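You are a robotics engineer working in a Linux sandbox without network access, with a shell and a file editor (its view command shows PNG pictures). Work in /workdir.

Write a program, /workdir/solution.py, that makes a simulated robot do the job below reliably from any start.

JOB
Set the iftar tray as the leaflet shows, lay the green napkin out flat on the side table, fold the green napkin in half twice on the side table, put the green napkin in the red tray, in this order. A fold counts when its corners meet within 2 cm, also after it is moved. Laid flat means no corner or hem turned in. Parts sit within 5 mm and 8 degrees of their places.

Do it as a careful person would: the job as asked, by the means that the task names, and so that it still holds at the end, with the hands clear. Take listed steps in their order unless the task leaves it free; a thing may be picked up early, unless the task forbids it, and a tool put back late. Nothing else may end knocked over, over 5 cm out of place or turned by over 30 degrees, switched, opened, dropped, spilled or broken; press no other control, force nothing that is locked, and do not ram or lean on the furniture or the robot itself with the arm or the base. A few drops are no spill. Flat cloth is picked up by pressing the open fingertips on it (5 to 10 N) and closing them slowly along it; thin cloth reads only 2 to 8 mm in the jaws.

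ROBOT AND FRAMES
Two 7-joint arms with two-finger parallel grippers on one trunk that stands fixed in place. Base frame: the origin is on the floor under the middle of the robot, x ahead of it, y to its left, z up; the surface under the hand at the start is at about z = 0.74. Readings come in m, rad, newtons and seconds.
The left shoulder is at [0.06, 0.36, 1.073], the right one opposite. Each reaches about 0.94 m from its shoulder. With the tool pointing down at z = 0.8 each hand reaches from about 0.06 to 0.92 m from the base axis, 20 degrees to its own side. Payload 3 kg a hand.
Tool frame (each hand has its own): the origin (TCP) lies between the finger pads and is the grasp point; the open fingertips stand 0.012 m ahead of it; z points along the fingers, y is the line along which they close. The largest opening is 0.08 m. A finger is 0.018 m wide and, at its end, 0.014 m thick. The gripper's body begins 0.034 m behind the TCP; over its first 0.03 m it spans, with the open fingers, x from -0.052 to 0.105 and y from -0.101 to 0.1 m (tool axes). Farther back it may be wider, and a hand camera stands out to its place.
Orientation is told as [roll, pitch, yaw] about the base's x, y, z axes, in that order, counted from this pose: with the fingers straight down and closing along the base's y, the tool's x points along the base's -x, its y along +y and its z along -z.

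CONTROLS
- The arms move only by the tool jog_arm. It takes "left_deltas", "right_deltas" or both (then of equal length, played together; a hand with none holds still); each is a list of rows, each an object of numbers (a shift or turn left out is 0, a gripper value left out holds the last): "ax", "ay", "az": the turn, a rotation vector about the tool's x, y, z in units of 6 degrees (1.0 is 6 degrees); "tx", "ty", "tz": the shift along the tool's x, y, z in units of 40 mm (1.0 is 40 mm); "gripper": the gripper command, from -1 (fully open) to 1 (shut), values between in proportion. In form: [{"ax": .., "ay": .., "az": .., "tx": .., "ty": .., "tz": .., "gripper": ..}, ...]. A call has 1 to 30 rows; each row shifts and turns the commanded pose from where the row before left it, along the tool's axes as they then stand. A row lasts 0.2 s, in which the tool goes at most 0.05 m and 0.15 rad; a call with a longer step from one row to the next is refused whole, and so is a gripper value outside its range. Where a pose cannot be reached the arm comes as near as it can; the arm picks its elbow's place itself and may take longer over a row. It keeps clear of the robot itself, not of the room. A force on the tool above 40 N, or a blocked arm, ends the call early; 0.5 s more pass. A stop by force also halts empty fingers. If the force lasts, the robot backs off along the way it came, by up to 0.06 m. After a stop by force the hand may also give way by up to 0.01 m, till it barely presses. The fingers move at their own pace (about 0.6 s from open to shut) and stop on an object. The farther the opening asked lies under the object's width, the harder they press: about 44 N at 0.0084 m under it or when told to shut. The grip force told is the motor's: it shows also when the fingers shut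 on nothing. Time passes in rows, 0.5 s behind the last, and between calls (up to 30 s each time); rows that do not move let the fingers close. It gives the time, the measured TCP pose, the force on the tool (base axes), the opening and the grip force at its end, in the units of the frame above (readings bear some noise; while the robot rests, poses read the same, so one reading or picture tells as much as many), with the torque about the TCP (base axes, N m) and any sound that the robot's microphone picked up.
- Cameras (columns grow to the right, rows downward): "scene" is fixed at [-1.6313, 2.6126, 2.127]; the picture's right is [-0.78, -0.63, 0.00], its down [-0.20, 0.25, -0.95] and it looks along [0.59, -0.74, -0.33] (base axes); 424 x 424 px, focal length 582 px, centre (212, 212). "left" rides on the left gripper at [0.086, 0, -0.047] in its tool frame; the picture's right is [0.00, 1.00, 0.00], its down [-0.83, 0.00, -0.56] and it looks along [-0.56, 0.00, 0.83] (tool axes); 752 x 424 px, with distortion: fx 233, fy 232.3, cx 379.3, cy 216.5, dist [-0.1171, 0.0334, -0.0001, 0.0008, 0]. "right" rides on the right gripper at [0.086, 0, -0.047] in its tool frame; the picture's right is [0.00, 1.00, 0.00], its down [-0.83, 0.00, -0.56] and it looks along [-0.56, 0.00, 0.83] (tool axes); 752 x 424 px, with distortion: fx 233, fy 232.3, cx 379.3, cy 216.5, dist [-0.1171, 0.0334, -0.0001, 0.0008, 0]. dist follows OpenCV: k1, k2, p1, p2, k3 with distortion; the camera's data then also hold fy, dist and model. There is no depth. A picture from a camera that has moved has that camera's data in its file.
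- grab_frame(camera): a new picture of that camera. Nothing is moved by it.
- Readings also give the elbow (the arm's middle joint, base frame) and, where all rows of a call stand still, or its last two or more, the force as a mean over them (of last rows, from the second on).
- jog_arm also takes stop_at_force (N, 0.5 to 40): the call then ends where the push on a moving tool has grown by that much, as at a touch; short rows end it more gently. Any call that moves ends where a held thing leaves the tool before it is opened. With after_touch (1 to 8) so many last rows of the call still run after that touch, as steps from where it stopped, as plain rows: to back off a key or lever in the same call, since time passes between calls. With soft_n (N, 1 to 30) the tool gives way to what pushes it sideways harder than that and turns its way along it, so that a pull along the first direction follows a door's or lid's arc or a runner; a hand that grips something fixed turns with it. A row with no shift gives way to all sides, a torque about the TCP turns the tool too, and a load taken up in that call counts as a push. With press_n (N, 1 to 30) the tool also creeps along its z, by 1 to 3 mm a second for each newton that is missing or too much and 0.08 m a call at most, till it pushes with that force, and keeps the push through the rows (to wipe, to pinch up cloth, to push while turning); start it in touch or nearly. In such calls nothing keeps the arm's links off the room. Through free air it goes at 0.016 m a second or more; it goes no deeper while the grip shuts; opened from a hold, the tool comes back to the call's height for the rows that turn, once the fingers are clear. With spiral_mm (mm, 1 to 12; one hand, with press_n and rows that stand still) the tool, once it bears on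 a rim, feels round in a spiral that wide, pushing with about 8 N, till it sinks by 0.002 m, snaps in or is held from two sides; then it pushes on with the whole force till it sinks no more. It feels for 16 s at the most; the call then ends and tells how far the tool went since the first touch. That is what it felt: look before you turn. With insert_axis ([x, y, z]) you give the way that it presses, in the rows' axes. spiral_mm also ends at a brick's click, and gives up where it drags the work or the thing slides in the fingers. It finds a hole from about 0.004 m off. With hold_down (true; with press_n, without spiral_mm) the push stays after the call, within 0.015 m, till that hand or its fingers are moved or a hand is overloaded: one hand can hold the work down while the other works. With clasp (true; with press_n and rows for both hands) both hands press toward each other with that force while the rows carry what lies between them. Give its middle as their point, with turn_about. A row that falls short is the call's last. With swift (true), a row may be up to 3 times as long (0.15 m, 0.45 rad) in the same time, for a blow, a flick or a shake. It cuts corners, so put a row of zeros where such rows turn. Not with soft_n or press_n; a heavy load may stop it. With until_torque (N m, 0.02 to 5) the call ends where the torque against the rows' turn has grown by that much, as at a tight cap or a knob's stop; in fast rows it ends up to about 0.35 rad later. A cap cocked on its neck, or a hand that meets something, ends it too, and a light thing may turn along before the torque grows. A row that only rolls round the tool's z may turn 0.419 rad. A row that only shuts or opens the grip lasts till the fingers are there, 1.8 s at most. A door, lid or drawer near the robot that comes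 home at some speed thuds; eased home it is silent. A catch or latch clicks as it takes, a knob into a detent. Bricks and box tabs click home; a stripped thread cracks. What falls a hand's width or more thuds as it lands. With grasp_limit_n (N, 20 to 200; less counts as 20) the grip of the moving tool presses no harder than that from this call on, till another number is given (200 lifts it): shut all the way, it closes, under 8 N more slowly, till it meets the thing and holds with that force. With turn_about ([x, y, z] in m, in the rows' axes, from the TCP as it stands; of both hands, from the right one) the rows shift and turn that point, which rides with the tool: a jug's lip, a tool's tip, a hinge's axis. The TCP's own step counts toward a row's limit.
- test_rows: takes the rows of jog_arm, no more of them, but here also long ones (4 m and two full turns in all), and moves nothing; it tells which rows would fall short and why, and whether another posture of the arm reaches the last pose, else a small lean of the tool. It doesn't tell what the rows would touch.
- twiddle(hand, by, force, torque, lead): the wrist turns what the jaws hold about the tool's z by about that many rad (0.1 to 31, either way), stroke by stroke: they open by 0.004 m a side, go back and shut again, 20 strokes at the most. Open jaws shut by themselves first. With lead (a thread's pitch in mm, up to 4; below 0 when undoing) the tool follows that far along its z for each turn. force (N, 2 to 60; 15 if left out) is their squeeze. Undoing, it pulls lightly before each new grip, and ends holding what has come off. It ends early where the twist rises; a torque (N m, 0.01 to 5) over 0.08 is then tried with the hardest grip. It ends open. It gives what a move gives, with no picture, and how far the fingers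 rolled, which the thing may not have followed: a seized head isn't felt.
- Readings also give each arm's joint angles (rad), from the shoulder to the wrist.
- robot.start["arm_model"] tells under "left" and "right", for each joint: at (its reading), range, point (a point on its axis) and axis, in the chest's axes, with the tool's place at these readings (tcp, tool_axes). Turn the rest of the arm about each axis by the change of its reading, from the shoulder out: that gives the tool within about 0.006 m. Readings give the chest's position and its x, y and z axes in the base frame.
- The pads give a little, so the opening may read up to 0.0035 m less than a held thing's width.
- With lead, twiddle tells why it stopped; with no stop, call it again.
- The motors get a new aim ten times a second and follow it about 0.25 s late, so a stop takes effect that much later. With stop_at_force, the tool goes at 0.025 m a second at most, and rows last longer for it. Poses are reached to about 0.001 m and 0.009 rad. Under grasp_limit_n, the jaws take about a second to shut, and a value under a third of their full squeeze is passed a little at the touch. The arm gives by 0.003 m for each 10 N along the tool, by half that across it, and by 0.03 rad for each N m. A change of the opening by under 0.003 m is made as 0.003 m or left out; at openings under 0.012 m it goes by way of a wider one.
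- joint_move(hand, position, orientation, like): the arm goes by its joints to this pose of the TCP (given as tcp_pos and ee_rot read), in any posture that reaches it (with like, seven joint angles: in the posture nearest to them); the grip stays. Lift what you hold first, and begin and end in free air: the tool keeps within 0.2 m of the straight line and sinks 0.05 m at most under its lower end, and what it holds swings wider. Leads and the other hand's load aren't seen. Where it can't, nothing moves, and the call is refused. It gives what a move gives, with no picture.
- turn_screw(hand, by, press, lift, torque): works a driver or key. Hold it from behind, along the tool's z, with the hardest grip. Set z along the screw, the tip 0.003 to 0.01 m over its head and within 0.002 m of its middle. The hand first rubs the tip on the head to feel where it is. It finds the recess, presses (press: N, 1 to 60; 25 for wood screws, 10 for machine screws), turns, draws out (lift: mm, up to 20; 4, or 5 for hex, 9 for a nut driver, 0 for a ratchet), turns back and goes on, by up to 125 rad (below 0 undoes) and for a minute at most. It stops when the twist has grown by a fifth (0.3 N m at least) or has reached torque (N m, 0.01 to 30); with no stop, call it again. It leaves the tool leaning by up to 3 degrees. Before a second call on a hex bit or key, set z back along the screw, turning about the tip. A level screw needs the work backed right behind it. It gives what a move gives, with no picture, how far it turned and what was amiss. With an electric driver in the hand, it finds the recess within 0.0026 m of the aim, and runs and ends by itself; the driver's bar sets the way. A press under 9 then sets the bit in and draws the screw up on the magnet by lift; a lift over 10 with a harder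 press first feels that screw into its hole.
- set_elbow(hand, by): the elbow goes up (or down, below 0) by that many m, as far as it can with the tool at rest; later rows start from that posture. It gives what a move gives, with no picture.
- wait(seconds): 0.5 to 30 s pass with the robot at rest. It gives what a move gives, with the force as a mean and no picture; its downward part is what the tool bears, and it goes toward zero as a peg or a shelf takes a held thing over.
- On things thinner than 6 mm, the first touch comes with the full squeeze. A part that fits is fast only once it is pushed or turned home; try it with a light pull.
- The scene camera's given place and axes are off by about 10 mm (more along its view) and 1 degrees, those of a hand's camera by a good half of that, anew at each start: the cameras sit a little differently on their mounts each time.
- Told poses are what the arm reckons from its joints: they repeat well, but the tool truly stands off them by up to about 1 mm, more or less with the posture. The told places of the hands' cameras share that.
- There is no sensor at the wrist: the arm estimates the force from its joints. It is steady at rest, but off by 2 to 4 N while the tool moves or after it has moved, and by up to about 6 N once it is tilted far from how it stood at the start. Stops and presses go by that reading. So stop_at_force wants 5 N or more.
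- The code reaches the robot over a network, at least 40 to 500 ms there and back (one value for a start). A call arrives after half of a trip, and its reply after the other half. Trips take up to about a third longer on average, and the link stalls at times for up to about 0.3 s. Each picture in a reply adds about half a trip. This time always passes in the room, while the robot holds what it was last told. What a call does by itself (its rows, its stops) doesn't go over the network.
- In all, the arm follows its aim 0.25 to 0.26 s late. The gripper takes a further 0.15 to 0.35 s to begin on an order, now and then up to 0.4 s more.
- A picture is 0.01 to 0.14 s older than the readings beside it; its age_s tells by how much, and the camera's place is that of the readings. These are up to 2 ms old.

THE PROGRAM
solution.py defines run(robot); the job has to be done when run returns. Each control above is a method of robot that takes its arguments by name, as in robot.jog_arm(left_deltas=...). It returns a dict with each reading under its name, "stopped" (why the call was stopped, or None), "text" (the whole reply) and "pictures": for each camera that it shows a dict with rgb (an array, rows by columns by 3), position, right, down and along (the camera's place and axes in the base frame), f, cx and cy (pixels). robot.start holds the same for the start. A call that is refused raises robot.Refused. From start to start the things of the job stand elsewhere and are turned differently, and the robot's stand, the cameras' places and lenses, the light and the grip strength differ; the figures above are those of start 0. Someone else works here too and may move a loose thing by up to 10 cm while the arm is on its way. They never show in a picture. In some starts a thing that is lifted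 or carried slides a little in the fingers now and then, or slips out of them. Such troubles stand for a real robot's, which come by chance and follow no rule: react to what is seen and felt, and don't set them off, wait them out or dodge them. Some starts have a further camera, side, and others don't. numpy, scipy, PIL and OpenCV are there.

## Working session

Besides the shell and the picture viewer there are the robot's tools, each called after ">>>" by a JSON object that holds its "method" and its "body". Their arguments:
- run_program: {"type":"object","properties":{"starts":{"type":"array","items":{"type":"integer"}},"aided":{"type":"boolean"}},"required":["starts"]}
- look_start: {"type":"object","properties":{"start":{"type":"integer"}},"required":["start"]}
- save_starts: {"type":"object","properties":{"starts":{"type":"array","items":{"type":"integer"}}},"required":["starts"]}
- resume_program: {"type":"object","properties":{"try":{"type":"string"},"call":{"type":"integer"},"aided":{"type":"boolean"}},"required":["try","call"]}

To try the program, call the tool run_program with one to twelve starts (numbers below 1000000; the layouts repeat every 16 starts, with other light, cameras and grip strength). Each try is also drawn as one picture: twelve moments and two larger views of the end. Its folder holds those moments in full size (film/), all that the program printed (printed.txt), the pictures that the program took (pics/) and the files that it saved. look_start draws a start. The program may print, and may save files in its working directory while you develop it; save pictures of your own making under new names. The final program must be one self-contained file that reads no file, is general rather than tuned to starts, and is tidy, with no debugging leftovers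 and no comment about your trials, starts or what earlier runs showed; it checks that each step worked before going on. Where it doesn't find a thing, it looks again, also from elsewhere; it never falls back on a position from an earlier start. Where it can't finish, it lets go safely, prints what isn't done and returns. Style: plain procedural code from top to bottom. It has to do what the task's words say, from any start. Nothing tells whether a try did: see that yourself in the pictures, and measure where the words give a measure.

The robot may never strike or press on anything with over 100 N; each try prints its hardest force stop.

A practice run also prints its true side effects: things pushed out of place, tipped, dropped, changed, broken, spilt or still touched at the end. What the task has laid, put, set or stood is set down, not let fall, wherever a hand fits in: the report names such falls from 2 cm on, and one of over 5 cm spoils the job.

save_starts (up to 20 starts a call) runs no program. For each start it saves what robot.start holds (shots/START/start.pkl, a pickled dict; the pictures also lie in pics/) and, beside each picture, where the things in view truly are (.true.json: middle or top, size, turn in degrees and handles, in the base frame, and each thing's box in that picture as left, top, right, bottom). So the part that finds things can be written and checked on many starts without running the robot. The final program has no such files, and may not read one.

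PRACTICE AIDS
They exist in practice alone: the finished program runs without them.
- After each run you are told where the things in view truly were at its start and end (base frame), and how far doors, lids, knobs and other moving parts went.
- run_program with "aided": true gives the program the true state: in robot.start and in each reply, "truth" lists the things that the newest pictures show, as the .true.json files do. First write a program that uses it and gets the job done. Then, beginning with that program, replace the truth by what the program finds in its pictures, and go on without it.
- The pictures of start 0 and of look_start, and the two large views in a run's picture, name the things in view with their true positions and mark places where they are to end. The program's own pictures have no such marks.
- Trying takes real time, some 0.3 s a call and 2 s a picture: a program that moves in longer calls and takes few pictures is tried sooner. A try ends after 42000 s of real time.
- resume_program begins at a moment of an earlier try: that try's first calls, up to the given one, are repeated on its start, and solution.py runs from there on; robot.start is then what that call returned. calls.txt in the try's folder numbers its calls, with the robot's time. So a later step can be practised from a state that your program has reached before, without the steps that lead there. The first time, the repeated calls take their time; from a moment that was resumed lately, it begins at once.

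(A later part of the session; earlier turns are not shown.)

```bash
cd /workdir && wc -l src/*.py exp/common.py && cat src/a_motion.py src/b_camera.py
```

```text
  180 src/a_motion.py
   91 src/b_camera.py
  118 src/c_tray.py
  250 src/d_room.py
  277 src/e_parts.py
  326 src/f_setting.py
  106 src/h_napkin.py
  120 src/i_air.py
  344 src/j_cloth.py
  117 exp/common.py
 1929 total
import itertools

import cv2
import numpy as np
from scipy import ndimage
from scipy.optimize import least_squares
from scipy.spatial.transform import Rotation

HANDS = ("left", "right")
UP = np.array([0.0, 0.0, 1.0])
TOOL_DOWN = np.diag([-1.0, 1.0, -1.0])
TIP = 0.012           # fingertips ahead of the TCP
MAX_GAP = 0.08
TABLE_Z = 0.74
TABLE_WIDTH = 1.23

# What the program knows: the robot, its last readings, and all that it has measured.
S = {}


def require(condition, trouble):
    """Break off the step in hand unless the condition holds."""
    if not condition:
        raise RuntimeError(trouble)


def attempt(action, *arguments, **options):
    """Carry out an action and tell whether it got to its end."""
    try:
        action(*arguments, **options)
    except (RuntimeError, S["robot"].Refused) as trouble:
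        print(f"{action.__name__} broke off: {trouble}.")
        return False
    return True


# ---------------------------------------------------------------- geometry

def unit(v):
    return np.asarray(v, float) / max(np.linalg.norm(v), 1e-12)


def wrap(angle, period=360.0):
    return (angle + period / 2) % period - period / 2


def heading(v):
    return np.degrees(np.arctan2(v[1], v[0]))


def direction(degrees):
    return np.array([np.cos(np.radians(degrees)), np.sin(np.radians(degrees))])


def left_of(way):
    return np.array([-way[1], way[0]])


def at(xy, z):
    return np.array([xy[0], xy[1], z], float)


def turn(axis, degrees):
    return Rotation.from_rotvec(unit(axis) * np.radians(degrees)).as_matrix()


def attitude(yaw, pitch=0.0, roll=0.0):
    """Tool axes. At yaw 0 the camera looks along +x; a positive pitch lifts it."""
    return Rotation.from_euler("xyz", [roll, pitch, yaw], degrees=True).as_matrix() @ TOOL_DOWN


# ---------------------------------------------------------------- moving

def other(hand):
    return "left" if hand == "right" else "right"


def pose(hand):
    reading = S["reading"]
    axes = Rotation.from_euler("xyz", reading[hand + "_ee_rot"]).as_matrix() @ TOOL_DOWN
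    return np.array(reading[hand + "_tcp_pos"]), axes


def gap(hand):
    return S["reading"][hand + "_finger_gap"]


def force(hand):
    return np.array(S["reading"][hand + "_wrist_force"])


def grip_value(opening):
    return float(np.clip(1 - 2 * opening / MAX_GAP, -1, 1))


def jog(rows, **options):
    S["reading"] = S["robot"].jog_arm(**{hand + "_deltas": r for hand, r in rows.items()}, **options)
    return S["reading"]["stopped"]


def angles_of(hand, axes):
    """The tool's yaw, counted within the span of this hand's wrist, and its lean about the base's x and y."""
    hinge = np.cross(-UP, axes[:, 2])
    lean = unit(hinge) * np.degrees(np.arctan2(np.linalg.norm(hinge), -axes[2, 2]))
    yaw = heading(Rotation.from_rotvec(-lean, degrees=True).apply(-axes[:, 0]))
    middle = np.interp(np.linalg.norm(lean), [45, 90], [70, 15]) * (1 if hand == "right" else -1)
    return np.array([middle + wrap(yaw - middle), lean[0], lean[1]])


def axes_of(angles):
    return Rotation.from_rotvec([angles[1], angles[2], 0], degrees=True).as_matrix() @ attitude(angles[0])


def row_between(a, b):
    shift = a[1].T @ (b[0] - a[0]) / 0.04
    twist = Rotation.from_matrix(a[1].T @ b[1]).as_rotvec(degrees=True) / 6
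    return dict(zip(("tx", "ty", "tz", "ax", "ay", "az"), map(float, (*shift, *twist))))


def rows_along(paths, step, swing=7.5):
    """Rows that lead each hand through its poses, the hands keeping pace."""
    last = {hand: pose(hand) for hand in paths}
    rows = {hand: [] for hand in paths}
    for goals in zip(*paths.values()):
        legs = {hand: (last[hand][0], np.asarray(goal[0]) - last[hand][0], angles_of(hand, last[hand][1]),
                       angles_of(hand, goal[1]) - angles_of(hand, last[hand][1]))
                for hand, goal in zip(paths, goals)}
        count = max(max(np.linalg.norm(leg[1]) / step, (abs(leg[3][0]) + np.hypot(*leg[3][1:])) / swing) for leg in legs.values())
        count = max(1, int(np.ceil(count)))
        for hand, (place, shift, angles, change) in legs.items():
            for part in np.arange(1, count + 1) / count:
                here = place + part * shift, axes_of(angles + part * change)
                rows[hand].append(row_between(last[hand], here))
                last[hand] = here
    return rows


def over_table(place, axes):
    """Whether fingertips, hand, camera and wrist all stay over the table in this pose, or beside it."""
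    hand = np.array([[0, 0, TIP - 0.002], [0.105, 0, -0.034], [-0.052, 0, -0.034], [0, 0.102, -0.034], [0, -0.102, -0.034]])
    points = place + np.vstack([hand @ axes.T, -0.21 * axes[:, 2] - 0.11 * UP])
    return ((points[:, 2] > TABLE_Z) | (points[:, 1] > S["table"][1] - 0.002)).all()


def feasible(paths):
    """Whether the hands stay over the table on these paths, and the arms reach all of them."""
    if not all(over_table(*goal) for path in paths.values() for goal in path):
        return False
    for coarseness in itertools.count(1):
        rows = rows_along(paths, 0.045 * coarseness, 7.5 * coarseness)
        if len(next(iter(rows.values()))) <= 30:
            return "every row is in reach" in S["robot"].test_rows(**{hand + "_deltas": r for hand, r in rows.items()})["text"]


def follow(paths, step=0.045, opening=None, **options):
    """Lead each hand through the poses in paths[hand], and check that it got to the last."""
    rows = rows_along(paths, step)
    count = len(next(iter(rows.values())))
    require(feasible(paths), "a pose is out of reach")
    if opening is not None:
        for r in rows.values():
            r[0]["gripper"] = grip_value(opening)
    for first in range(0, count, 30):
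        stopped = jog({hand: r[first:first + 30] for hand, r in rows.items()}, **options)
        require(not stopped, f"a move was stopped ({stopped})")
    require(all(np.linalg.norm(pose(hand)[0] - path[-1][0]) < 0.012 for hand, path in paths.items()), "a move fell short")


def by_hand(steps):
    """The paths that a list of steps makes, each step with a pose for every hand that moves."""
    return {hand: [poses[hand] for poses in steps] for hand in steps[0]}


def move(hand, place, axes=None, **options):
    follow({hand: [(np.asarray(place, float), pose(hand)[1] if axes is None else axes)]}, **options)


def set_fingers(hand, opening, **options):
    jog({hand: [{"gripper": grip_value(opening)}]}, **options)
    return gap(hand)


# ---------------------------------------------------------------- cameras

# A hand's camera in its tool frame, as built; the true mount is measured at each start.
CAMERA_PLACE = np.array([0.086, 0.0, -0.047])
CAMERA_AXES = np.array([[0.0, 1.0, 0.0], [-0.827, 0.0, -0.5622], [-0.5622, 0.0, 0.827]]).T


def look(hand):
    """A new picture of this hand's camera, with the pose and opening that the hand had."""
    picture = S["robot"].grab_frame(camera=hand)["pictures"][hand]
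    return dict(picture, hand=hand, tool=pose(hand), gap=gap(hand))


def camera_pose(view):
    """Place and axes (right, down, along) of a view's camera, with its mount corrected."""
    mount = S["mount"][view["hand"]]
    place, axes = view["tool"]
    return place + axes @ (CAMERA_PLACE + CAMERA_AXES @ mount[:3]), axes @ CAMERA_AXES @ cv2.Rodrigues(mount[3:])[0]


def project(view, points):
    """Pixels of base-frame points; those that the lens cannot see land far outside the picture."""
    place, axes = camera_pose(view)
    local = (np.asarray(points) - place) @ axes
    depth = np.maximum(local[..., 2], 1e-6)
    x, y = np.clip(local[..., 0] / depth, -3, 3), np.clip(local[..., 1] / depth, -3, 3)
    k1, k2, p1, p2, k3 = view["dist"]
    r2 = x * x + y * y
    radial = 1 + r2 * (k1 + r2 * (k2 + r2 * k3))
    return np.stack([view["f"] * (x * radial + 2 * p1 * x * y + p2 * (r2 + 2 * x * x)) + view["cx"] - 0.5,
                     view["fy"] * (y * radial + 2 * p2 * x * y + p1 * (r2 + 2 * y * y)) + view["cy"] - 0.5], -1)


def rays(view, pixels):
    """The camera's place and the unit directions in which it sees the pixels."""
    place, axes = camera_pose(view)
    lens = np.array([[view["f"], 0, view["cx"] - 0.5], [0, view["fy"], view["cy"] - 0.5], [0, 0, 1]])
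    flat = cv2.undistortPointsIter(np.array(pixels, float).reshape(-1, 1, 2), lens, np.array(view["dist"], float),
                                   None, None, (cv2.TERM_CRITERIA_COUNT, 25, 0))[:, 0]
    ways = np.column_stack([flat, np.ones(len(flat))]) @ axes.T
    return place, ways / np.linalg.norm(ways, axis=1, keepdims=True)


def on_plane(view, pixels, z):
    place, ways = rays(view, pixels)
    return place[:2] + ways[:, :2] * ((z - place[2]) / np.minimum(ways[:, 2], -1e-3))[:, None]


def sample(image, pixels):
    pixels = np.asarray(pixels, np.float32)
    return cv2.remap(image, pixels[..., 0], pixels[..., 1], cv2.INTER_LINEAR)


def box_corners(xs, ys, zs):
    return np.array([[x, y, z] for x in xs for y in ys for z in zs])


def clear_pixels(view):
    """1 where the picture shows the room, 0 where the hand's own fingers and body may hide it."""
    if "clear" not in view:
        clear = np.zeros(view["rgb"].shape[:2], np.uint8)
        clear[2:-2, 2:-2] = 1
        place, axes = view["tool"]
        half = view["gap"] / 2
        parts = [box_corners([0.0, 0.035], np.linspace(-0.1, 0.1, 9), [-0.032, -0.06])]
        for side in (-1, 1):
            pad = box_corners([-0.011, 0.011], side * (half + np.array([-0.003, 0.017])), [-0.012, 0.014])
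            root = box_corners([-0.013, 0.013], side * (half + np.array([-0.003, 0.031])), [-0.03, -0.06])
            parts += [pad, np.vstack([pad[::2], root])]
        for part in parts:
            cv2.fillConvexPoly(clear, cv2.convexHull(project(view, place + part @ axes.T).astype(np.int32)), 0)
        view["clear"] = clear
    return view["clear"]


def plan_grid(low, high, cell):
    """The xy of every cell of a plan; rows run along x, columns along y."""
    return np.stack(np.meshgrid(np.arange(low[0], high[0], cell), np.arange(low[1], high[1], cell), indexing="ij"), -1)


def raised(xy, z):
    xy = np.asarray(xy, float)
    return np.concatenate([xy, np.full(xy.shape[:-1] + (1,), z)], -1)


def plan_of(view, grid, z):
    """The view as seen from straight above at height z, and where it is valid."""
    pixels = project(view, raised(grid, z))
    return sample(view["rgb"], pixels).astype(np.float32), sample(clear_pixels(view), pixels) > 0
```

```bash
cd /workdir && cat src/c_tray.py src/d_room.py
```

```text
# ---------------------------------------------------------------- the tray and its two rings

TRAY_Z = 0.744
RING_RADIUS = 0.0338
# Places on the tray as the leaflet shows it from above: x to the right, y toward the rings.
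BOWL_RING = np.array([-0.046, 0.096])
GLASS_RING = np.array([0.052, 0.096])
FREE_END = np.array([0.0, -0.055])
TRAY_HALF = np.array([0.11, 0.16])


def is_red(rgb):
    r, g, b = np.moveaxis(rgb.astype(np.float32), -1, 0)
    return (r > 1.22 * g + 4) & (g - b < 0.36 * (r - g) + 0.12 * g)


def yellowness(view):
    if "yellowness" not in view:
        rgb = view["rgb"].astype(np.float32)
        view["yellowness"] = rgb[..., 1] - rgb[..., 2]
    return view["yellowness"]


def circle(count):
    return direction(np.arange(count) * 360.0 / count).T


def ring_kernel(radius, width, cell):
    """Answers to a thin bright circle, and not to the edge of a disc."""
    reach = int((radius + 4 * width) / cell)
    off = (np.hypot(*np.mgrid[-reach:reach + 1, -reach:reach + 1]) * cell - radius) / width
    kernel = (1 - off ** 2) * np.exp(-off ** 2 / 2)
    return ((kernel - kernel.mean()) / np.abs(kernel).sum()).astype(np.float32)


def peaks(score, count, spacing):
    """The cells of the highest local maxima, best first."""
    cells = np.argwhere((score == ndimage.maximum_filter(score, spacing)) & (score > 0))
    return [tuple(c) for c in cells[np.argsort(-score[tuple(cells.T)])[:count]]]


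def ring_pixels(view, centre, reach=0.007):
    """Pixels on the middle line of the printed ring near centre."""
    radii = RING_RADIUS + np.arange(-reach - 0.003, reach + 0.00301, 0.00025)
    spokes = circle(72)
    pixels = project(view, raised(centre + spokes[:, None] * radii[None, :, None], TRAY_Z))
    ridge = -ndimage.gaussian_filter1d(sample(yellowness(view), pixels), 5, axis=1, order=2, mode="nearest") * 25
    top = ridge[:, 12:-12].argmax(1) + 12
    rows = np.arange(len(spokes))
    colours = sample(view["rgb"], pixels).astype(np.float32)
    good = is_red(colours[:, :6].mean(1)) & is_red(colours[:, -6:].mean(1)) & sample(clear_pixels(view), pixels).all(1)
    good &= ridge[rows, top] > max(3.0, 0.4 * np.percentile(ridge[rows, top], 75))
    return pixels[rows, top][good]


def fit_circle(points, start, radius):
    return least_squares(lambda c: np.linalg.norm(points - c, axis=1) - radius, start, loss="soft_l1", f_scale=0.001).x


def rings_in(view):
    """Centres of the printed rings that the view shows, and the red cells around them."""
    middle = camera_pose(view)[0][:2]
    grid = plan_grid(middle - 0.55, middle + 0.55, 0.002)
    rgb, valid = plan_of(view, grid, TRAY_Z)
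    red = is_red(cv2.blur(rgb, (3, 3))) & valid
    score = cv2.filter2D((rgb[..., 1] - rgb[..., 2]) * valid, -1, ring_kernel(RING_RADIUS, 0.003, 0.002))
    score *= cv2.blur(red.astype(np.float32), (17, 17)) > 0.6
    rings = []
    for cell in peaks(score, 4, 25):
        pixels = ring_pixels(view, grid[cell])
        if len(pixels) >= 36:
            rings.append(fit_circle(on_plane(view, pixels, TRAY_Z), grid[cell], RING_RADIUS))
    return rings, grid[red]


def placed(frame, points):
    """Base xy of points given in a frame (x, y, heading of its first axis)."""
    return frame[:2] + np.asarray(points) @ np.array([direction(frame[2]), direction(frame[2] + 90)])


def within(frame, points):
    return (np.asarray(points) - frame[:2]) @ np.array([direction(frame[2]), direction(frame[2] + 90)]).T


def tray_from_rings(view):
    """The frame of the empty tray, or None if the view does not show both rings."""
    rings, red = rings_in(view)
    best, most = None, 3000
    for bowl in rings:
        for glass in rings:
            if abs(np.linalg.norm(glass - bowl) - (GLASS_RING - BOWL_RING)[0]) < 0.012:
                frame = np.array([0.0, 0.0, heading(glass - bowl)])
                frame[:2] = (bowl + glass) / 2 - placed(frame, (BOWL_RING + GLASS_RING) / 2)
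                inside = (np.abs(within(frame, red)) < TRAY_HALF).all(1).sum()
                if inside > most:
                    best, most = frame, inside
    return best


def fit_mount(hand, views, tray):
    """Fit the camera's mount and the tray's frame to the rings in the views. Gives the frame and the misfit."""
    seen = []
    for view in views:
        for centre in rings_in(view)[0]:
            ring = min((BOWL_RING, GLASS_RING), key=lambda r: np.linalg.norm(placed(tray, r) - centre))
            seen.append((view, ring, ring_pixels(view, centre)))
    if len(seen) < 6:
        return tray, np.inf

    def misfit(x):
        S["mount"][hand] = x[:6].copy()
        radii = [np.linalg.norm(on_plane(view, pixels, TRAY_Z) - placed(x[6:], ring), axis=1) for view, ring, pixels in seen]
        return np.concatenate([np.concatenate(radii) - RING_RADIUS, np.repeat(0.01 * x[:6], 25)])

    fit = least_squares(misfit, np.r_[S["mount"][hand], tray], loss="soft_l1", f_scale=0.0005, x_scale=[0.01] * 8 + [1])
    return fit.x[6:], float(np.sqrt(np.mean(misfit(fit.x) ** 2)))


# ---------------------------------------------------------------- the leaflet, and room for the hands

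LEAFLET_LEAN = np.radians(28)
# The red patches in the leaflet's lower row of panels: across the sheet, and up along it.
LEAFLET_PATCHES = ([(0.116, 0.019), (0.187, 0.019), (0.187, 0.122), (0.116, 0.122)],
                   [(0.028, 0.112), (0.096, 0.104), (0.073, 0.035), (0.006, 0.045)],
                   [(-0.198, 0.014), (-0.078, 0.014), (-0.078, 0.06), (-0.19, 0.06)],
                   [(-0.078, 0.014), (0.0, 0.014), (0.0, 0.03), (-0.078, 0.03)])
SHOULDER = {"left": np.array([0.06, 0.36, 1.073]), "right": np.array([0.06, -0.36, 1.073])}


def on_leaflet(frame, grid):
    """Base points of sheet points (up, across); the frame lies in the middle of the sheet's foot."""
    xy = placed(frame, np.stack([grid[..., 1], grid[..., 0] * np.sin(LEAFLET_LEAN)], -1))
    return np.concatenate([xy, TABLE_Z + grid[..., :1] * np.cos(LEAFLET_LEAN)], -1)


def find_leaflet(view):
    """The leaflet's frame and how well it matches the view (1 at best)."""
    cell = 0.005
    model = np.zeros((27, 85), np.float32)
    for patch in LEAFLET_PATCHES:
        cv2.fillPoly(model, [np.round((np.array(patch) + [0.21, 0]) / cell).astype(np.int32)], 1)
    rgb = cv2.blur(view["rgb"], (3, 3)).astype(np.float32)
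    red = np.where(clear_pixels(view), is_red(rgb) & (rgb[..., 0] > 1.3 * rgb[..., 1]), 0.4).astype(np.float32)
    grid = plan_grid([0, -0.65], [0.134, 0.65], cell)
    best, best_match = None, -1.0
    for x in np.arange(0.52, 0.96, 0.008):
        for yaw in np.arange(-123.0, -56.0, 3.0):
            frame = np.array([x, view["position"][1], yaw])
            match = cv2.matchTemplate(sample(red, project(view, on_leaflet(frame, grid))), model, cv2.TM_CCOEFF_NORMED)[0]
            if match.max() > best_match:
                best, best_match = np.r_[placed(frame, [grid[0, match.argmax() + 42, 1], 0]), yaw], match.max()
    return best, best_match


def note_leaflet(frame):
    sheet = on_leaflet(frame, plan_grid([0, -0.215], [0.305, 0.216], 0.01)).reshape(-1, 3)
    stand = raised(placed(frame, plan_grid([-0.215, 0], [0.216, 0.2], 0.01).reshape(-1, 2)), TABLE_Z + 0.003)
    S["leaflet"] = frame
    S["obstacles"]["leaflet"] = np.vstack([sheet, stand])


def note_tray(frame):
    cells = plan_grid(-TRAY_HALF, TRAY_HALF + 0.001, 0.005).reshape(-1, 2)
    rim = cells[(np.abs(cells) > TRAY_HALF - 0.006).any(1)]
    S["tray"] = frame
    S["obstacles"]["tray"] = raised(placed(frame, rim), TABLE_Z + 0.016)


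def hand_boxes(opening):
    """The hand as boxes (low corner, high corner) in its tool frame; the fingers come first."""
    half = opening / 2
    return np.array([[[-0.009, half, -0.01], [0.009, half + 0.014, TIP]],
                     [[-0.009, -half - 0.014, -0.01], [0.009, -half, TIP]],
                     [[-0.011, half + 0.003, -0.034], [0.011, half + 0.026, -0.01]],
                     [[-0.011, -half - 0.026, -0.034], [0.011, -half - 0.003, -0.01]],
                     [[-0.026, -0.103, -0.11], [0.026, 0.103, -0.034]],
                     [[-0.052, -0.02, -0.11], [-0.026, 0.02, -0.034]],
                     [[0.026, -0.025, -0.1], [0.106, 0.025, -0.034]],
                     [[-0.055, -0.06, -0.3], [0.06, 0.06, -0.09]]])


def clearance(place, axes, opening=MAX_GAP, ignore=()):
    """The least distance of the hand in this pose from the known things, the wall and, fingers aside, the table."""
    boxes = hand_boxes(opening)
    body = place + np.vstack([box_corners(*box.T) for box in boxes[4:]]) @ axes.T
    least = min(0.1, body[:, 2].min() - TABLE_Z, body[:, 1].min() - S["wall"])
    if S["held"] and "held" not in ignore:
        load = points_of(S["held"])
        boxes = np.concatenate([boxes, [[load.min(0), load.max(0)]]])
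    for name, points in S["obstacles"].items():
        near = points[np.abs(points - place).max(1) < 0.33]
        if name not in ignore and len(near):
            local = ((near - place) @ axes)[:, None]
            outside = np.maximum(boxes[:, 0] - local, local - boxes[:, 1])
            least = min(least, (np.linalg.norm(np.maximum(outside, 0), axis=2) + np.minimum(outside.max(2), 0)).min())
    return least


def wrist_of(hand, place, axes):
    """The wrist's place from the shoulder in this pose, and its twist and its bend in degrees, with the elbow upright."""
    arm = place - 0.207 * axes[:, 2] - SHOULDER[hand]
    ahead = unit(at(arm, 0))
    outward = unit(ahead - axes[:, 2] * (ahead @ axes[:, 2]))
    wrist = arm - 0.088 * outward
    twist = heading([-outward @ axes[:, 0], -outward @ axes[:, 1]]) - (45 if hand == "right" else -45)
    slant = np.degrees(np.arccos(min((wrist @ wrist + 0.0476) / (0.786 * np.linalg.norm(wrist)), 1))) + 12
    return wrist, wrap(twist), heading([wrist @ ahead, wrist[2]]) - slant - heading([axes[:, 2] @ ahead, axes[2, 2]])


def reach_margin(hand, place, axes):
    """How far the pose lies inside the arm's reach, in metres; below 0 it is out of reach."""
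    wrist, twist, _ = wrist_of(hand, place, axes)
    return min(0.705 - np.linalg.norm(wrist), np.linalg.norm(wrist) - 0.2, (148 - abs(twist)) * 0.003)


def in_reach(hand, place, axes):
    """The pose at place, leaned toward or away from the shoulder as little as the arm needs."""
    place = np.asarray(place, float)
    hinge = np.cross(place - SHOULDER[hand], UP)
    leaned = (turn(hinge, lean) @ axes for lean in sorted(range(-45, 46, 3), key=abs))
    return place, next((a for a in leaned if reach_margin(hand, place, a) > 0), axes)


def viewing_pose(target, yaw, pitch, distance):
    """The pose in which the camera sees target from that distance, well clear of the fingers."""
    axes = attitude(yaw, pitch)
    sight = axes @ np.array([-np.sin(np.radians(42)), 0, np.cos(np.radians(42))])
    return target - distance * sight - axes @ CAMERA_PLACE, axes


def way_is_clear(hand, start, goal, opening=MAX_GAP, ignore=(), margin=0.012):
    first, last = angles_of(hand, start[1]), angles_of(hand, goal[1])
    count = int(max(np.linalg.norm(goal[0] - start[0]) / 0.02, np.abs(last - first).sum() / 10)) + 2
    return all(clearance(start[0] + part * (goal[0] - start[0]), axes_of(first + part * (last - first)), opening, ignore) > margin
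               for part in np.linspace(0, 1, count)[1:-1])


def route(hand, goal, lowest=0.0, opening=MAX_GAP, ignore=()):
    """Poses that lead to goal: up as far as is needed, across, and down."""
    start = pose(hand)
    for back in (0.0, 0.08):
        for z in np.arange(max(lowest, min(start[0][2], goal[0][2])), 1.06, 0.02):
            path = [(at(p, max(z, p[2])), axes) for p, axes in (start, goal)]
            if back:
                path[1:1] = [(p - [back if p[0] > 0.45 else 0, 0, 0], axes) for p, axes in path]
            round_glass = [path[0], (at(placed(S["tray"], FREE_END), z), goal[1]), path[-1]] if S["held"] else None
            for way in filter(None, (path, round_glass)):
                if all(way_is_clear(hand, a, b, opening, ignore) for a, b in zip(way, way[1:])):
                    return way + [goal]
    return [(at(p, max(1.06, p[2])), axes) for p, axes in (start, goal)] + [goal]


def look_at(hand, target, yaw, pitch=25.0, distance=0.24):
    """A view of target from about the asked side, or None if the hand finds no room for it."""
    for more_yaw in (0, 20, -20, 45, -45):
        for more_pitch, farther in ((0, 0), (0, 0.04), (-15, 0.02), (-15, 0.07), (-30, 0.05), (-30, 0.12), (-40, 0.16)):
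            goal = viewing_pose(target, yaw + more_yaw, max(pitch + more_pitch, -20), distance + farther)
            if reach_margin(hand, *goal) > 0 and clearance(*goal) > 0.025:
                path = {hand: route(hand, goal)}
                if feasible(path):
                    follow(path, opening=MAX_GAP)
                    return look(hand)
    return None


def bearing(hand, xy):
    return heading(np.asarray(xy)[:2] - SHOULDER[hand][:2])


def swing_to(hand, place, axes):
    """Go to a pose in free air by the joints, ending with the elbow upright."""
    swing, twist = np.radians([bearing(hand, place - 0.2 * axes[:, 2]), angles_of(hand, axes)[0]]) * (1 if hand == "left" else -1)
    S["reading"] = S["robot"].joint_move(
        hand=hand, position=place.tolist(), orientation=Rotation.from_matrix(axes @ TOOL_DOWN).as_euler("xyz").tolist(),
        like=[-swing, 0.0, 0.0, 2.2, 0.0, 1.0, twist - swing])
    require(not S["reading"]["stopped"], "a move by the joints was stopped")


def straighten(hand):
    """Stand the elbow of an empty, raised hand upright again, where it keeps off the wall and the other arm."""
    joints = S["reading"][hand + "_joint angles"]
    if pose(hand)[0][2] > 0.95 and (abs(joints[2]) > 0.5 or abs(joints[4]) > 1.5):
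        attempt(swing_to, hand, *pose(hand))


def travel(hand, goal, lowest=0.0, opening=MAX_GAP):
    """Take the empty hand to goal."""
    straighten(hand)
    follow({hand: route(hand, goal, lowest, opening)}, opening=opening)


def park(hand):
    """Take the empty hand out of the other's way."""
    y, yaw = (0.62, -45) if hand == "left" else (min(-0.38, S["tray"][1] - 0.36), 30)
    goal = np.array([0.42, y, 1.05]), attitude(yaw)
    if np.linalg.norm(pose(hand)[0] - goal[0]) > 0.02:
        place, axes = pose(hand)
        for z in (0.98, 0.93, 0.88):
            if place[2] > z - 0.01 or attempt(move, hand, *in_reach(hand, at(place, z), axes)):
                break
        if not attempt(travel, hand, goal, 1.0):
            require(pose(hand)[0][2] > 0.86, f"the {hand} arm is stuck")
            swing_to(hand, *goal)
    straighten(hand)


def calibrate(hand):
    """Look at the two rings from several sides and fit the camera's mount to them."""
    side = 1 if hand == "right" else -1
    target = at(placed(S["tray"], (BOWL_RING + GLASS_RING) / 2), TRAY_Z)
    views = [look_at(hand, target, bearing(hand, target) + side * yaw, pitch, distance)
             for yaw, pitch, distance in ((-50, 28, 0.25), (0, -5, 0.3), (55, 30, 0.34), (115, 20, 0.25))]
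    frame, misfit = fit_mount(hand, [view for view in views if view], S["tray"])
    return frame if misfit < 0.0007 else None


def find_tray(hand):
    """Find the empty tray from above, looking from further places if need be."""
    y = S["tray"][1] if "tray" in S else pose(hand)[0][1] + 0.05
    for x, aside in ((0.5, 0.0), (0.58, 0.1), (0.45, -0.1), (0.5, 0.2)):
        follow({hand: route(hand, (np.array([x, y + aside, 1.05]), attitude(0, 20)), 1.0)})
        frame = tray_from_rings(look(hand))
        if frame is not None:
            note_tray(frame)
            return True
    return False


def locate_leaflet(hand):
    for aside in (0.0, 0.12, -0.12):
        move(hand, [0.53, S["tray"][1] + aside, 1.05], attitude(0, -12))
        frame, match = find_leaflet(look(hand))
        if match > 0.55:
            note_leaflet(frame)
            return True
    return False


def edge_on_line(view, inside, way, length):
    """How far from a place inside it the table top ends along way, or None: its tint is greener than all beyond it."""
    grid = placed(np.r_[inside, heading(way)], plan_grid([0, -0.06], [length, 0.06], 0.001))
    rgb, valid = plan_of(view, grid, TABLE_Z)
    seen = valid.sum(1) > 20
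    if seen.sum() < 100:
        return None
    colours = np.ma.median(np.ma.array(np.log(rgb + 10), mask=~np.dstack([valid] * 3)), 1)
    colours = np.column_stack([np.interp(np.arange(len(seen)), np.flatnonzero(seen), channel) for channel in colours[seen].T])
    slope = np.linalg.norm(ndimage.gaussian_filter1d(colours, 1.5, axis=0, order=1), axis=1)
    fading = -ndimage.gaussian_filter1d(colours[:, 1] - colours[:, 0], 5, order=1)
    edge = np.argmax(np.minimum(slope, 0.03) * np.minimum(fading, 0.003) * np.linspace(1, 0.5, len(seen)))
    edge = max(edge - 4, 0) + slope[max(edge - 4, 0):edge + 5].argmax()
    return 0.001 * edge if fading[edge] > 0.001 else None


def measure_table():
    """Find the table's left and front edges. The wall stands at its right end."""
    for x, aside in ((0.45, 0.48), (0.5, 0.4), (0.42, 0.55)):
        y = S["tray"][1] + aside
        travel("left", (np.array([x, y, 1.05]), attitude(0, 20)))
        view = look("left")
        left = edge_on_line(view, [x, y - 0.1], direction(90), 0.35)
        front = left and edge_on_line(view, [x, y - 0.18 + left], direction(180), 0.3)
        if front:
            S["table"], S["wall"] = (x - front, y - 0.1 + left), y - 0.1 + left - TABLE_WIDTH
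            return True
    return False
```

```bash
cd /workdir && cat src/e_parts.py
```

```text
# ---------------------------------------------------------------- finding the parts

# A part is known by a point on its axis and that axis: the middle of the rim for the coaster, the bowl
# and the glass, the middle of the disc for the cover, the middle for a date.
RADIUS = {"coaster": 0.0297, "bowl": 0.0417, "glass": 0.029, "cover": 0.031, "date": 0.009}
HEIGHT = {"coaster": 0.016, "bowl": 0.025, "glass": 0.088, "cover": 0.009, "date": 0.0087}    # of that point
GLASS_FOOT_RADIUS = 0.024
GLASS_SLOPE = np.arctan2(RADIUS["glass"] - GLASS_FOOT_RADIUS, HEIGHT["glass"])
GLASS_LYING = 0.0265   # the height of its middle when it lies on its side
LYING = (0.003, 0.003, 0.0005), (0.06, 0.06, 0.005)    # how far a fit may shift and lean it then
WALL = 0.003
KNOB_RADIUS = 0.005
KNOB_TOP = 0.024       # above the cover's disc
DATE_LENGTH = 0.036
DATE_FACET = 36.0      # degrees from one side that it rests on to the next
BOARD_Z = 0.75
BOARD_HALF = np.array([0.15, 0.085])


def line_maps(view):
    """For eight directions, how clearly an edge or a thin line runs that way through each pixel."""
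    if "lines" not in view:
        rgb = view["rgb"].astype(np.float32)
        rows, columns = np.mgrid[-7:8, -7:8]
        energy = []
        for angle in np.arange(8) * np.pi / 8:
            along = columns * np.cos(angle) + rows * np.sin(angle)
            across = rows * np.cos(angle) - columns * np.sin(angle)
            bell = np.exp(-along ** 2 / 14 - across ** 2 / 2.2)
            kernels = [shape * bell - bell * (shape * bell).sum() / bell.sum() for shape in (across, across ** 2)]
            energy.append(np.sqrt(sum(cv2.filter2D(channel, -1, kernel / np.linalg.norm(kernel)) ** 2 for kernel in kernels
                                      for channel in (rgb.mean(2), 0.4 * (rgb[..., 0] - rgb[..., 2])))))
        energy = np.array(energy)
        usual = energy.mean(0)
        scale = 1.5 * np.median(usual) + 0.7 * cv2.GaussianBlur(usual, (0, 0), 5) + 0.7 * energy.max(0) + 1.0
        view["lines"] = ((energy - usual) / scale * clear_pixels(view)).astype(np.float16)
    return view["lines"]


def crosswise(axis, hint):
    """Two unit vectors across each axis, the first also across hint."""
    first = np.cross(axis, hint)
    first /= np.linalg.norm(first, axis=-1, keepdims=True) + 1e-12
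    return first, np.cross(axis, first)


def loop(centre, first, second, count):
    spokes = circle(count)[np.r_[:count, 0]]
    return centre[:, None] + spokes[:, :1] * first[:, None] + spokes[:, 1:] * second[:, None]


def outlines(kind, centre, axis, eye):
    """The curves by which a part shows from eye, for a stack of its possible poses."""
    if kind == "date":
        def stretch(v, factor):
            return v + axis * (v * axis).sum(1, keepdims=True) * (factor - 1)
        factor = DATE_LENGTH / 2 / RADIUS[kind]
        sight = stretch(eye - centre, 1 / factor)
        first, second = crosswise(sight / np.linalg.norm(sight, axis=1, keepdims=True), axis)
        return [loop(centre, stretch(first, factor) * RADIUS[kind], stretch(second, factor) * RADIUS[kind], 24)]
    first, second = crosswise(axis, eye - centre)
    radius = RADIUS[kind] - (0.0012 if kind == "glass" else 0.0)
    curves = [loop(centre, first * radius, second * radius, 20 if kind == "glass" else 36)]
    if kind == "coaster":
        curves.append(loop(centre, first * (radius - WALL), second * (radius - WALL), 36))
    if kind == "cover":
        curves.append(loop(centre + KNOB_TOP * axis, first * KNOB_RADIUS, second * KNOB_RADIUS, 12))
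    if kind == "glass":
        foot = centre - HEIGHT[kind] * axis
        curves.append(loop(foot, first * GLASS_FOOT_RADIUS, second * GLASS_FOOT_RADIUS, 14))
        curves += [np.linspace(foot + side * first * GLASS_FOOT_RADIUS, centre + side * first * radius, 11, axis=1) for side in (-1, 1)]
    return curves


def outline_match(views, kind, centre, axis):
    """How well each pose's outlines lie on lines in the views, from about 0 to 1."""
    total, seen = np.zeros(len(centre)), np.zeros(len(centre))
    for view in views:
        curves = [project(view, curve) for curve in outlines(kind, centre, axis, camera_pose(view)[0])]
        middle = np.concatenate([(c[:, 1:] + c[:, :-1]) / 2 for c in curves], 1)
        way = np.concatenate([c[:, 1:] - c[:, :-1] for c in curves], 1)
        layer = np.round(np.arctan2(way[..., 1], way[..., 0]) * 8 / np.pi).astype(int) % 8
        maps = line_maps(view)
        middle = np.clip(middle, 0, np.array(maps.shape[:0:-1]) - 1.001)
        (column, row), (u, v) = np.moveaxis(middle.astype(int), -1, 0), np.moveaxis(middle % 1, -1, 0)
        total += ((maps[layer, row, column] * (1 - u) + maps[layer, row, column + 1] * u) * (1 - v)
                  + (maps[layer, row + 1, column] * (1 - u) + maps[layer, row + 1, column + 1] * u) * v).mean(1)
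        seen += clear_pixels(view)[row, column].mean(1)
    return total / np.maximum(seen, max(0.8, 0.6 * len(views)))


def refine(views, part, shift=0.003, lean=0.1, axes=np.eye(3)):
    """The pose near the part's that matches the views best. How far it may shift and lean can be given along each of the axes."""
    chance = np.random.default_rng(0)
    mean = np.r_[part["centre"], part["axis"]]
    scatter = np.kron(np.eye(2), axes) * np.r_[np.ones(3) * shift, np.ones(3) * lean]
    spread = scatter @ scatter.T
    for _ in range(9):
        tries = chance.multivariate_normal(mean, spread, 240)
        tries[:, 3:] /= np.linalg.norm(tries[:, 3:], axis=1, keepdims=True)
        match = outline_match(views, part["kind"], tries[:, :3], tries[:, 3:])
        best = tries[np.argsort(-match)[:20]]
        mean, spread = best.mean(0), 0.8 * np.cov(best.T) + 0.2 * spread
    return dict(part, centre=mean[:3], axis=unit(mean[3:]), match=float(match.max()), views=views)


def best_of(views, kind, centre, axis):
    axis = np.broadcast_to(axis, centre.shape)
    match = np.concatenate([outline_match(views, kind, centre[i:i + 2000], axis[i:i + 2000]) for i in range(0, len(centre), 2000)])
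    return {"kind": kind, "centre": centre[match.argmax()], "axis": axis[match.argmax()], "match": float(match.max())}


def colour_of(part):
    """The median colour of the part's middle in its views."""
    points = part["centre"] + raised(np.multiply.outer((0.2, 0.42, 0.65), circle(12)) * RADIUS[part["kind"]], 0)
    colours = np.vstack([sample(view["rgb"], project(view, points))[sample(clear_pixels(view), project(view, points)) > 0]
                         for view in part["views"]])
    return np.median(colours, 0) + 1.0 if len(colours) else np.ones(3)


def is_yellow(rgb):
    r, g, b = np.moveaxis(rgb.astype(np.float32), -1, 0)
    return (g - b > 0.4 * r) & (r > g) & (r > 50)


def is_there(part):
    """Whether the part's views show its outlines and its colour."""
    kind, colour = part["kind"], colour_of(part)
    if kind == "glass":
        return part["match"] > (0.15 if tilt_of(part) > 45 else 0.22)
    if kind == "date":
        return part["match"] > 0.22 and colour[0] > 1.3 * colour[1] and not is_yellow(colour)
    if kind == "cover":
        return part["match"] > 0.22 and bool(is_yellow(colour))
    printed_ring = surface_z(part["centre"]) == TRAY_Z and colour[0] > 1.16 * colour[1]
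    return part["match"] > 0.26 and np.ptp(colour) < 0.33 * colour.max() and not printed_ring


def over_views(views, grid, z, measure):
    """The mean over the views of a measure of their plans at height z, leaving out the one that gives most."""
    layers = []
    for view in views:
        rgb, valid = plan_of(view, grid, z)
        layers.append(np.where(valid, measure(rgb, cv2.erode(valid.astype(np.float32), np.ones((5, 5)))), np.nan))
    count = np.isfinite(layers).sum(0)
    layers = np.nan_to_num(layers)
    return np.where(count > 1, (layers.sum(0) - 0.8 * layers.max(0)) / (count - 0.8), layers.sum(0) * (1 if len(views) == 1 else 0.3))


def roundness(rgb, valid, radius, cell):
    """For each cell of a plan, how much of a circle round it is an edge."""
    grey = cv2.GaussianBlur(np.log(rgb + 25), (0, 0), 0.7)
    slope = np.gradient(grey, axis=0) + 1j * np.gradient(grey, axis=1)
    doubled = (slope ** 2).sum(2)
    doubled *= valid / (np.abs(doubled) + 0.002)
    reach = int(radius / cell) + 4
    offset = np.add.outer(np.arange(-reach, reach + 1), 1j * np.arange(-reach, reach + 1))
    kernel = np.exp(-((np.abs(offset) * cell - radius) / 0.003) ** 2 + 2j * np.angle(offset))
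    kernel /= np.abs(kernel).sum()
    return cv2.filter2D(doubled.real.copy(), -1, kernel.real.copy()) + cv2.filter2D(doubled.imag.copy(), -1, kernel.imag.copy())


def likely_spots(views, kind, grid, free, count):
    """Free cells where a level part of this kind may be."""
    def measure(rgb, valid):
        if kind == "cover":
            return cv2.GaussianBlur(is_yellow(rgb) * valid, (0, 0), 8)
        if kind == "date":
            light = cv2.GaussianBlur(np.log(rgb[..., 0] + rgb[..., 2] + 10), (0, 0), 1)
            dark = cv2.morphologyEx(light, cv2.MORPH_BLACKHAT, cv2.getStructuringElement(cv2.MORPH_ELLIPSE, (21, 21)))
            dark *= rgb[..., 0] > 1.3 * rgb[..., 1]
            return cv2.GaussianBlur(cv2.erode(dark, np.ones((4, 4))), (0, 0), 3)
        return roundness(rgb, valid, RADIUS[kind] - 0.001, 0.002)

    score = np.max([over_views(views, grid, z + HEIGHT[kind], measure) for z in (TABLE_Z + 0.001, BOARD_Z)], 0)
    return [grid[spot] for spot in peaks(score * free, count, 9)]


def off_leaflet(xy):
    across, back = np.moveaxis(within(S["leaflet"], xy), -1, 0)
    return (np.abs(across) > 0.21) | (back < 0)


def poses_round(spot, reach, height, axes):
    centres = raised(plan_grid(spot - reach, spot + reach + 0.001, 0.003).reshape(-1, 2), surface_z(spot) + height)
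    return np.repeat(centres, len(axes), 0), np.tile(axes, (len(centres), 1))


def resting_poses(kind, spot):
    """Centres and axes of a part near spot that rests level, or leans on the board's edge."""
    if kind == "date":
        return poses_round(spot, 0.006, HEIGHT[kind], raised(circle(24)[:12], 0))
    level = poses_round(spot, 0.006, HEIGHT[kind], UP[None])
    leaning = poses_round(spot, 0.006, BOARD_Z - 0.003 - surface_z(spot) + HEIGHT[kind], raised(0.3 * circle(8), 0.954))
    return level if kind == "glass" else map(np.vstack, zip(level, leaning))


def lying_glass_poses(spot):
    """Rim centres and axes of a glass that lies on its side with its middle near spot."""
    middles, axes = poses_round(spot, 0.036, GLASS_LYING, raised(circle(24) * np.cos(GLASS_SLOPE), np.sin(GLASS_SLOPE)))
    return middles + axes * HEIGHT["glass"] / 2, axes


def faint_lines(view):
    """How clearly a line without a change of colour runs through each pixel, as along the outline of a glass."""
    rgb = cv2.GaussianBlur(view["rgb"].astype(np.float32), (0, 0), 1.2)
    tint = 150 * (rgb[..., :2] - rgb[..., 1:]) / (cv2.GaussianBlur(rgb.max(2), (0, 0), 6)[..., None] + 10)
    plain = cv2.erode(clear_pixels(view), np.ones((7, 7))) * (cv2.morphologyEx(tint, cv2.MORPH_GRADIENT, np.ones((11, 11))).max(2) < 20)
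    sheet = project(view, S["obstacles"]["leaflet"])
    cv2.fillConvexPoly(plain, cv2.convexHull(np.clip(sheet, -30, np.array(plain.shape[::-1]) + 30).astype(np.int32)), 0)
    return np.maximum(line_maps(view).max(0).astype(np.float32) - 0.25, 0) * plain


def lying_glass_spots(views, grid, free):
    """Free cells round which the views show faint lines, each with a weight of at most 1."""
    z = TABLE_Z + GLASS_LYING
    total, seen = 0.0, 0.5
    for view in views:
        pixels = project(view, raised(grid, z))
        total = total + cv2.GaussianBlur(sample(faint_lines(view), pixels) * free, (0, 0), 10)
        seen = seen + cv2.GaussianBlur(sample(clear_pixels(view), pixels).astype(np.float32), (0, 0), 10)
    score = total / seen * free
    return [(grid[spot], score[spot] / score.max()) for spot in peaks(score, 4, 25)]


def surface_z(xy):
    for name, half, z in (("board", BOARD_HALF, BOARD_Z), ("tray", TRAY_HALF, TRAY_Z)):
        if name in S and (np.abs(within(S[name], xy[:2])) < half).all():
            return z
    return TABLE_Z


def find_parts(views, kind, others, count):
    """Up to count parts of a kind on the table, best match first, none of them in the place of others."""
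    grid = plan_grid([S["table"][0] - 0.04, max(S["wall"], S["tray"][1] - 0.62)], [0.92, S["tray"][1] + 0.24], 0.002)
    free = off_leaflet(grid) & (grid[..., 0] > S["table"][0] + 0.005) & (grid[..., 1] > grid[0, 0, 1] + 0.04)
    free &= np.abs((np.abs(within(S["tray"], grid)) - TRAY_HALF).max(2) + 0.003) > 0.01
    for other_part in others:
        free &= np.linalg.norm(grid - middle_of(other_part)[:2], axis=2) > RADIUS[other_part["kind"]] + 0.6 * RADIUS[kind]
    found = []
    for spot in likely_spots(views, kind, grid, free, 3 + 4 * count):
        found.append((refine(views, best_of(views, kind, *resting_poses(kind, spot)), 0.003, 0.03 if kind == "glass" else 0.1), 1.0))
    if kind == "glass" and all(part["match"] < 0.32 for part, _ in found):
        for spot, weight in lying_glass_spots(views, grid, free & (grid[..., 0] > S["table"][0] + 0.04)):
            found.append((refine(views, best_of(views, kind, *lying_glass_poses(spot)), *LYING), weight ** 0.5))
    kept = []
    for part, _ in sorted(found, key=lambda pair: -pair[0]["match"] * pair[1]):
        if is_there(part) and all(np.linalg.norm(part["centre"] - earlier["centre"]) > 0.015 for earlier in kept):
            kept.append(part)
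    return kept[:count]


def find_board(views):
    """The frame of the wooden board, or None."""
    grid = plan_grid([S["table"][0], S["tray"][1] - 0.6], [0.9, S["tray"][1]], 0.002)

    def wooden(rgb, valid):
        r, g, b = np.moveaxis(cv2.blur(rgb, (3, 3)), -1, 0)
        return (r > 1.1 * g) & (g - b > 0.13 * r) & ~is_yellow(rgb)

    wood = cv2.morphologyEx((over_views(views, grid, BOARD_Z, wooden) > 0.3).astype(np.uint8), cv2.MORPH_OPEN, np.ones((5, 5)))
    contour = max(cv2.findContours(wood, cv2.RETR_EXTERNAL, cv2.CHAIN_APPROX_NONE)[0], key=cv2.contourArea, default=None)
    if contour is None or cv2.contourArea(contour) < 5000:
        return None
    return rectangle_of({"outline": grid[contour[:, 0, 1], contour[:, 0, 0]]})[0]


def middle_of(part):
    return part["centre"] - part["axis"] * (HEIGHT["glass"] / 2 if part["kind"] == "glass" else 0.0)


def tilt_of(part):
    """Degrees by which the part leans from the way it is to sit."""
    slope = np.degrees(np.arcsin(np.clip(part["axis"][2], -1, 1)))
    return abs(slope) if part["kind"] == "date" else 90 - slope
```

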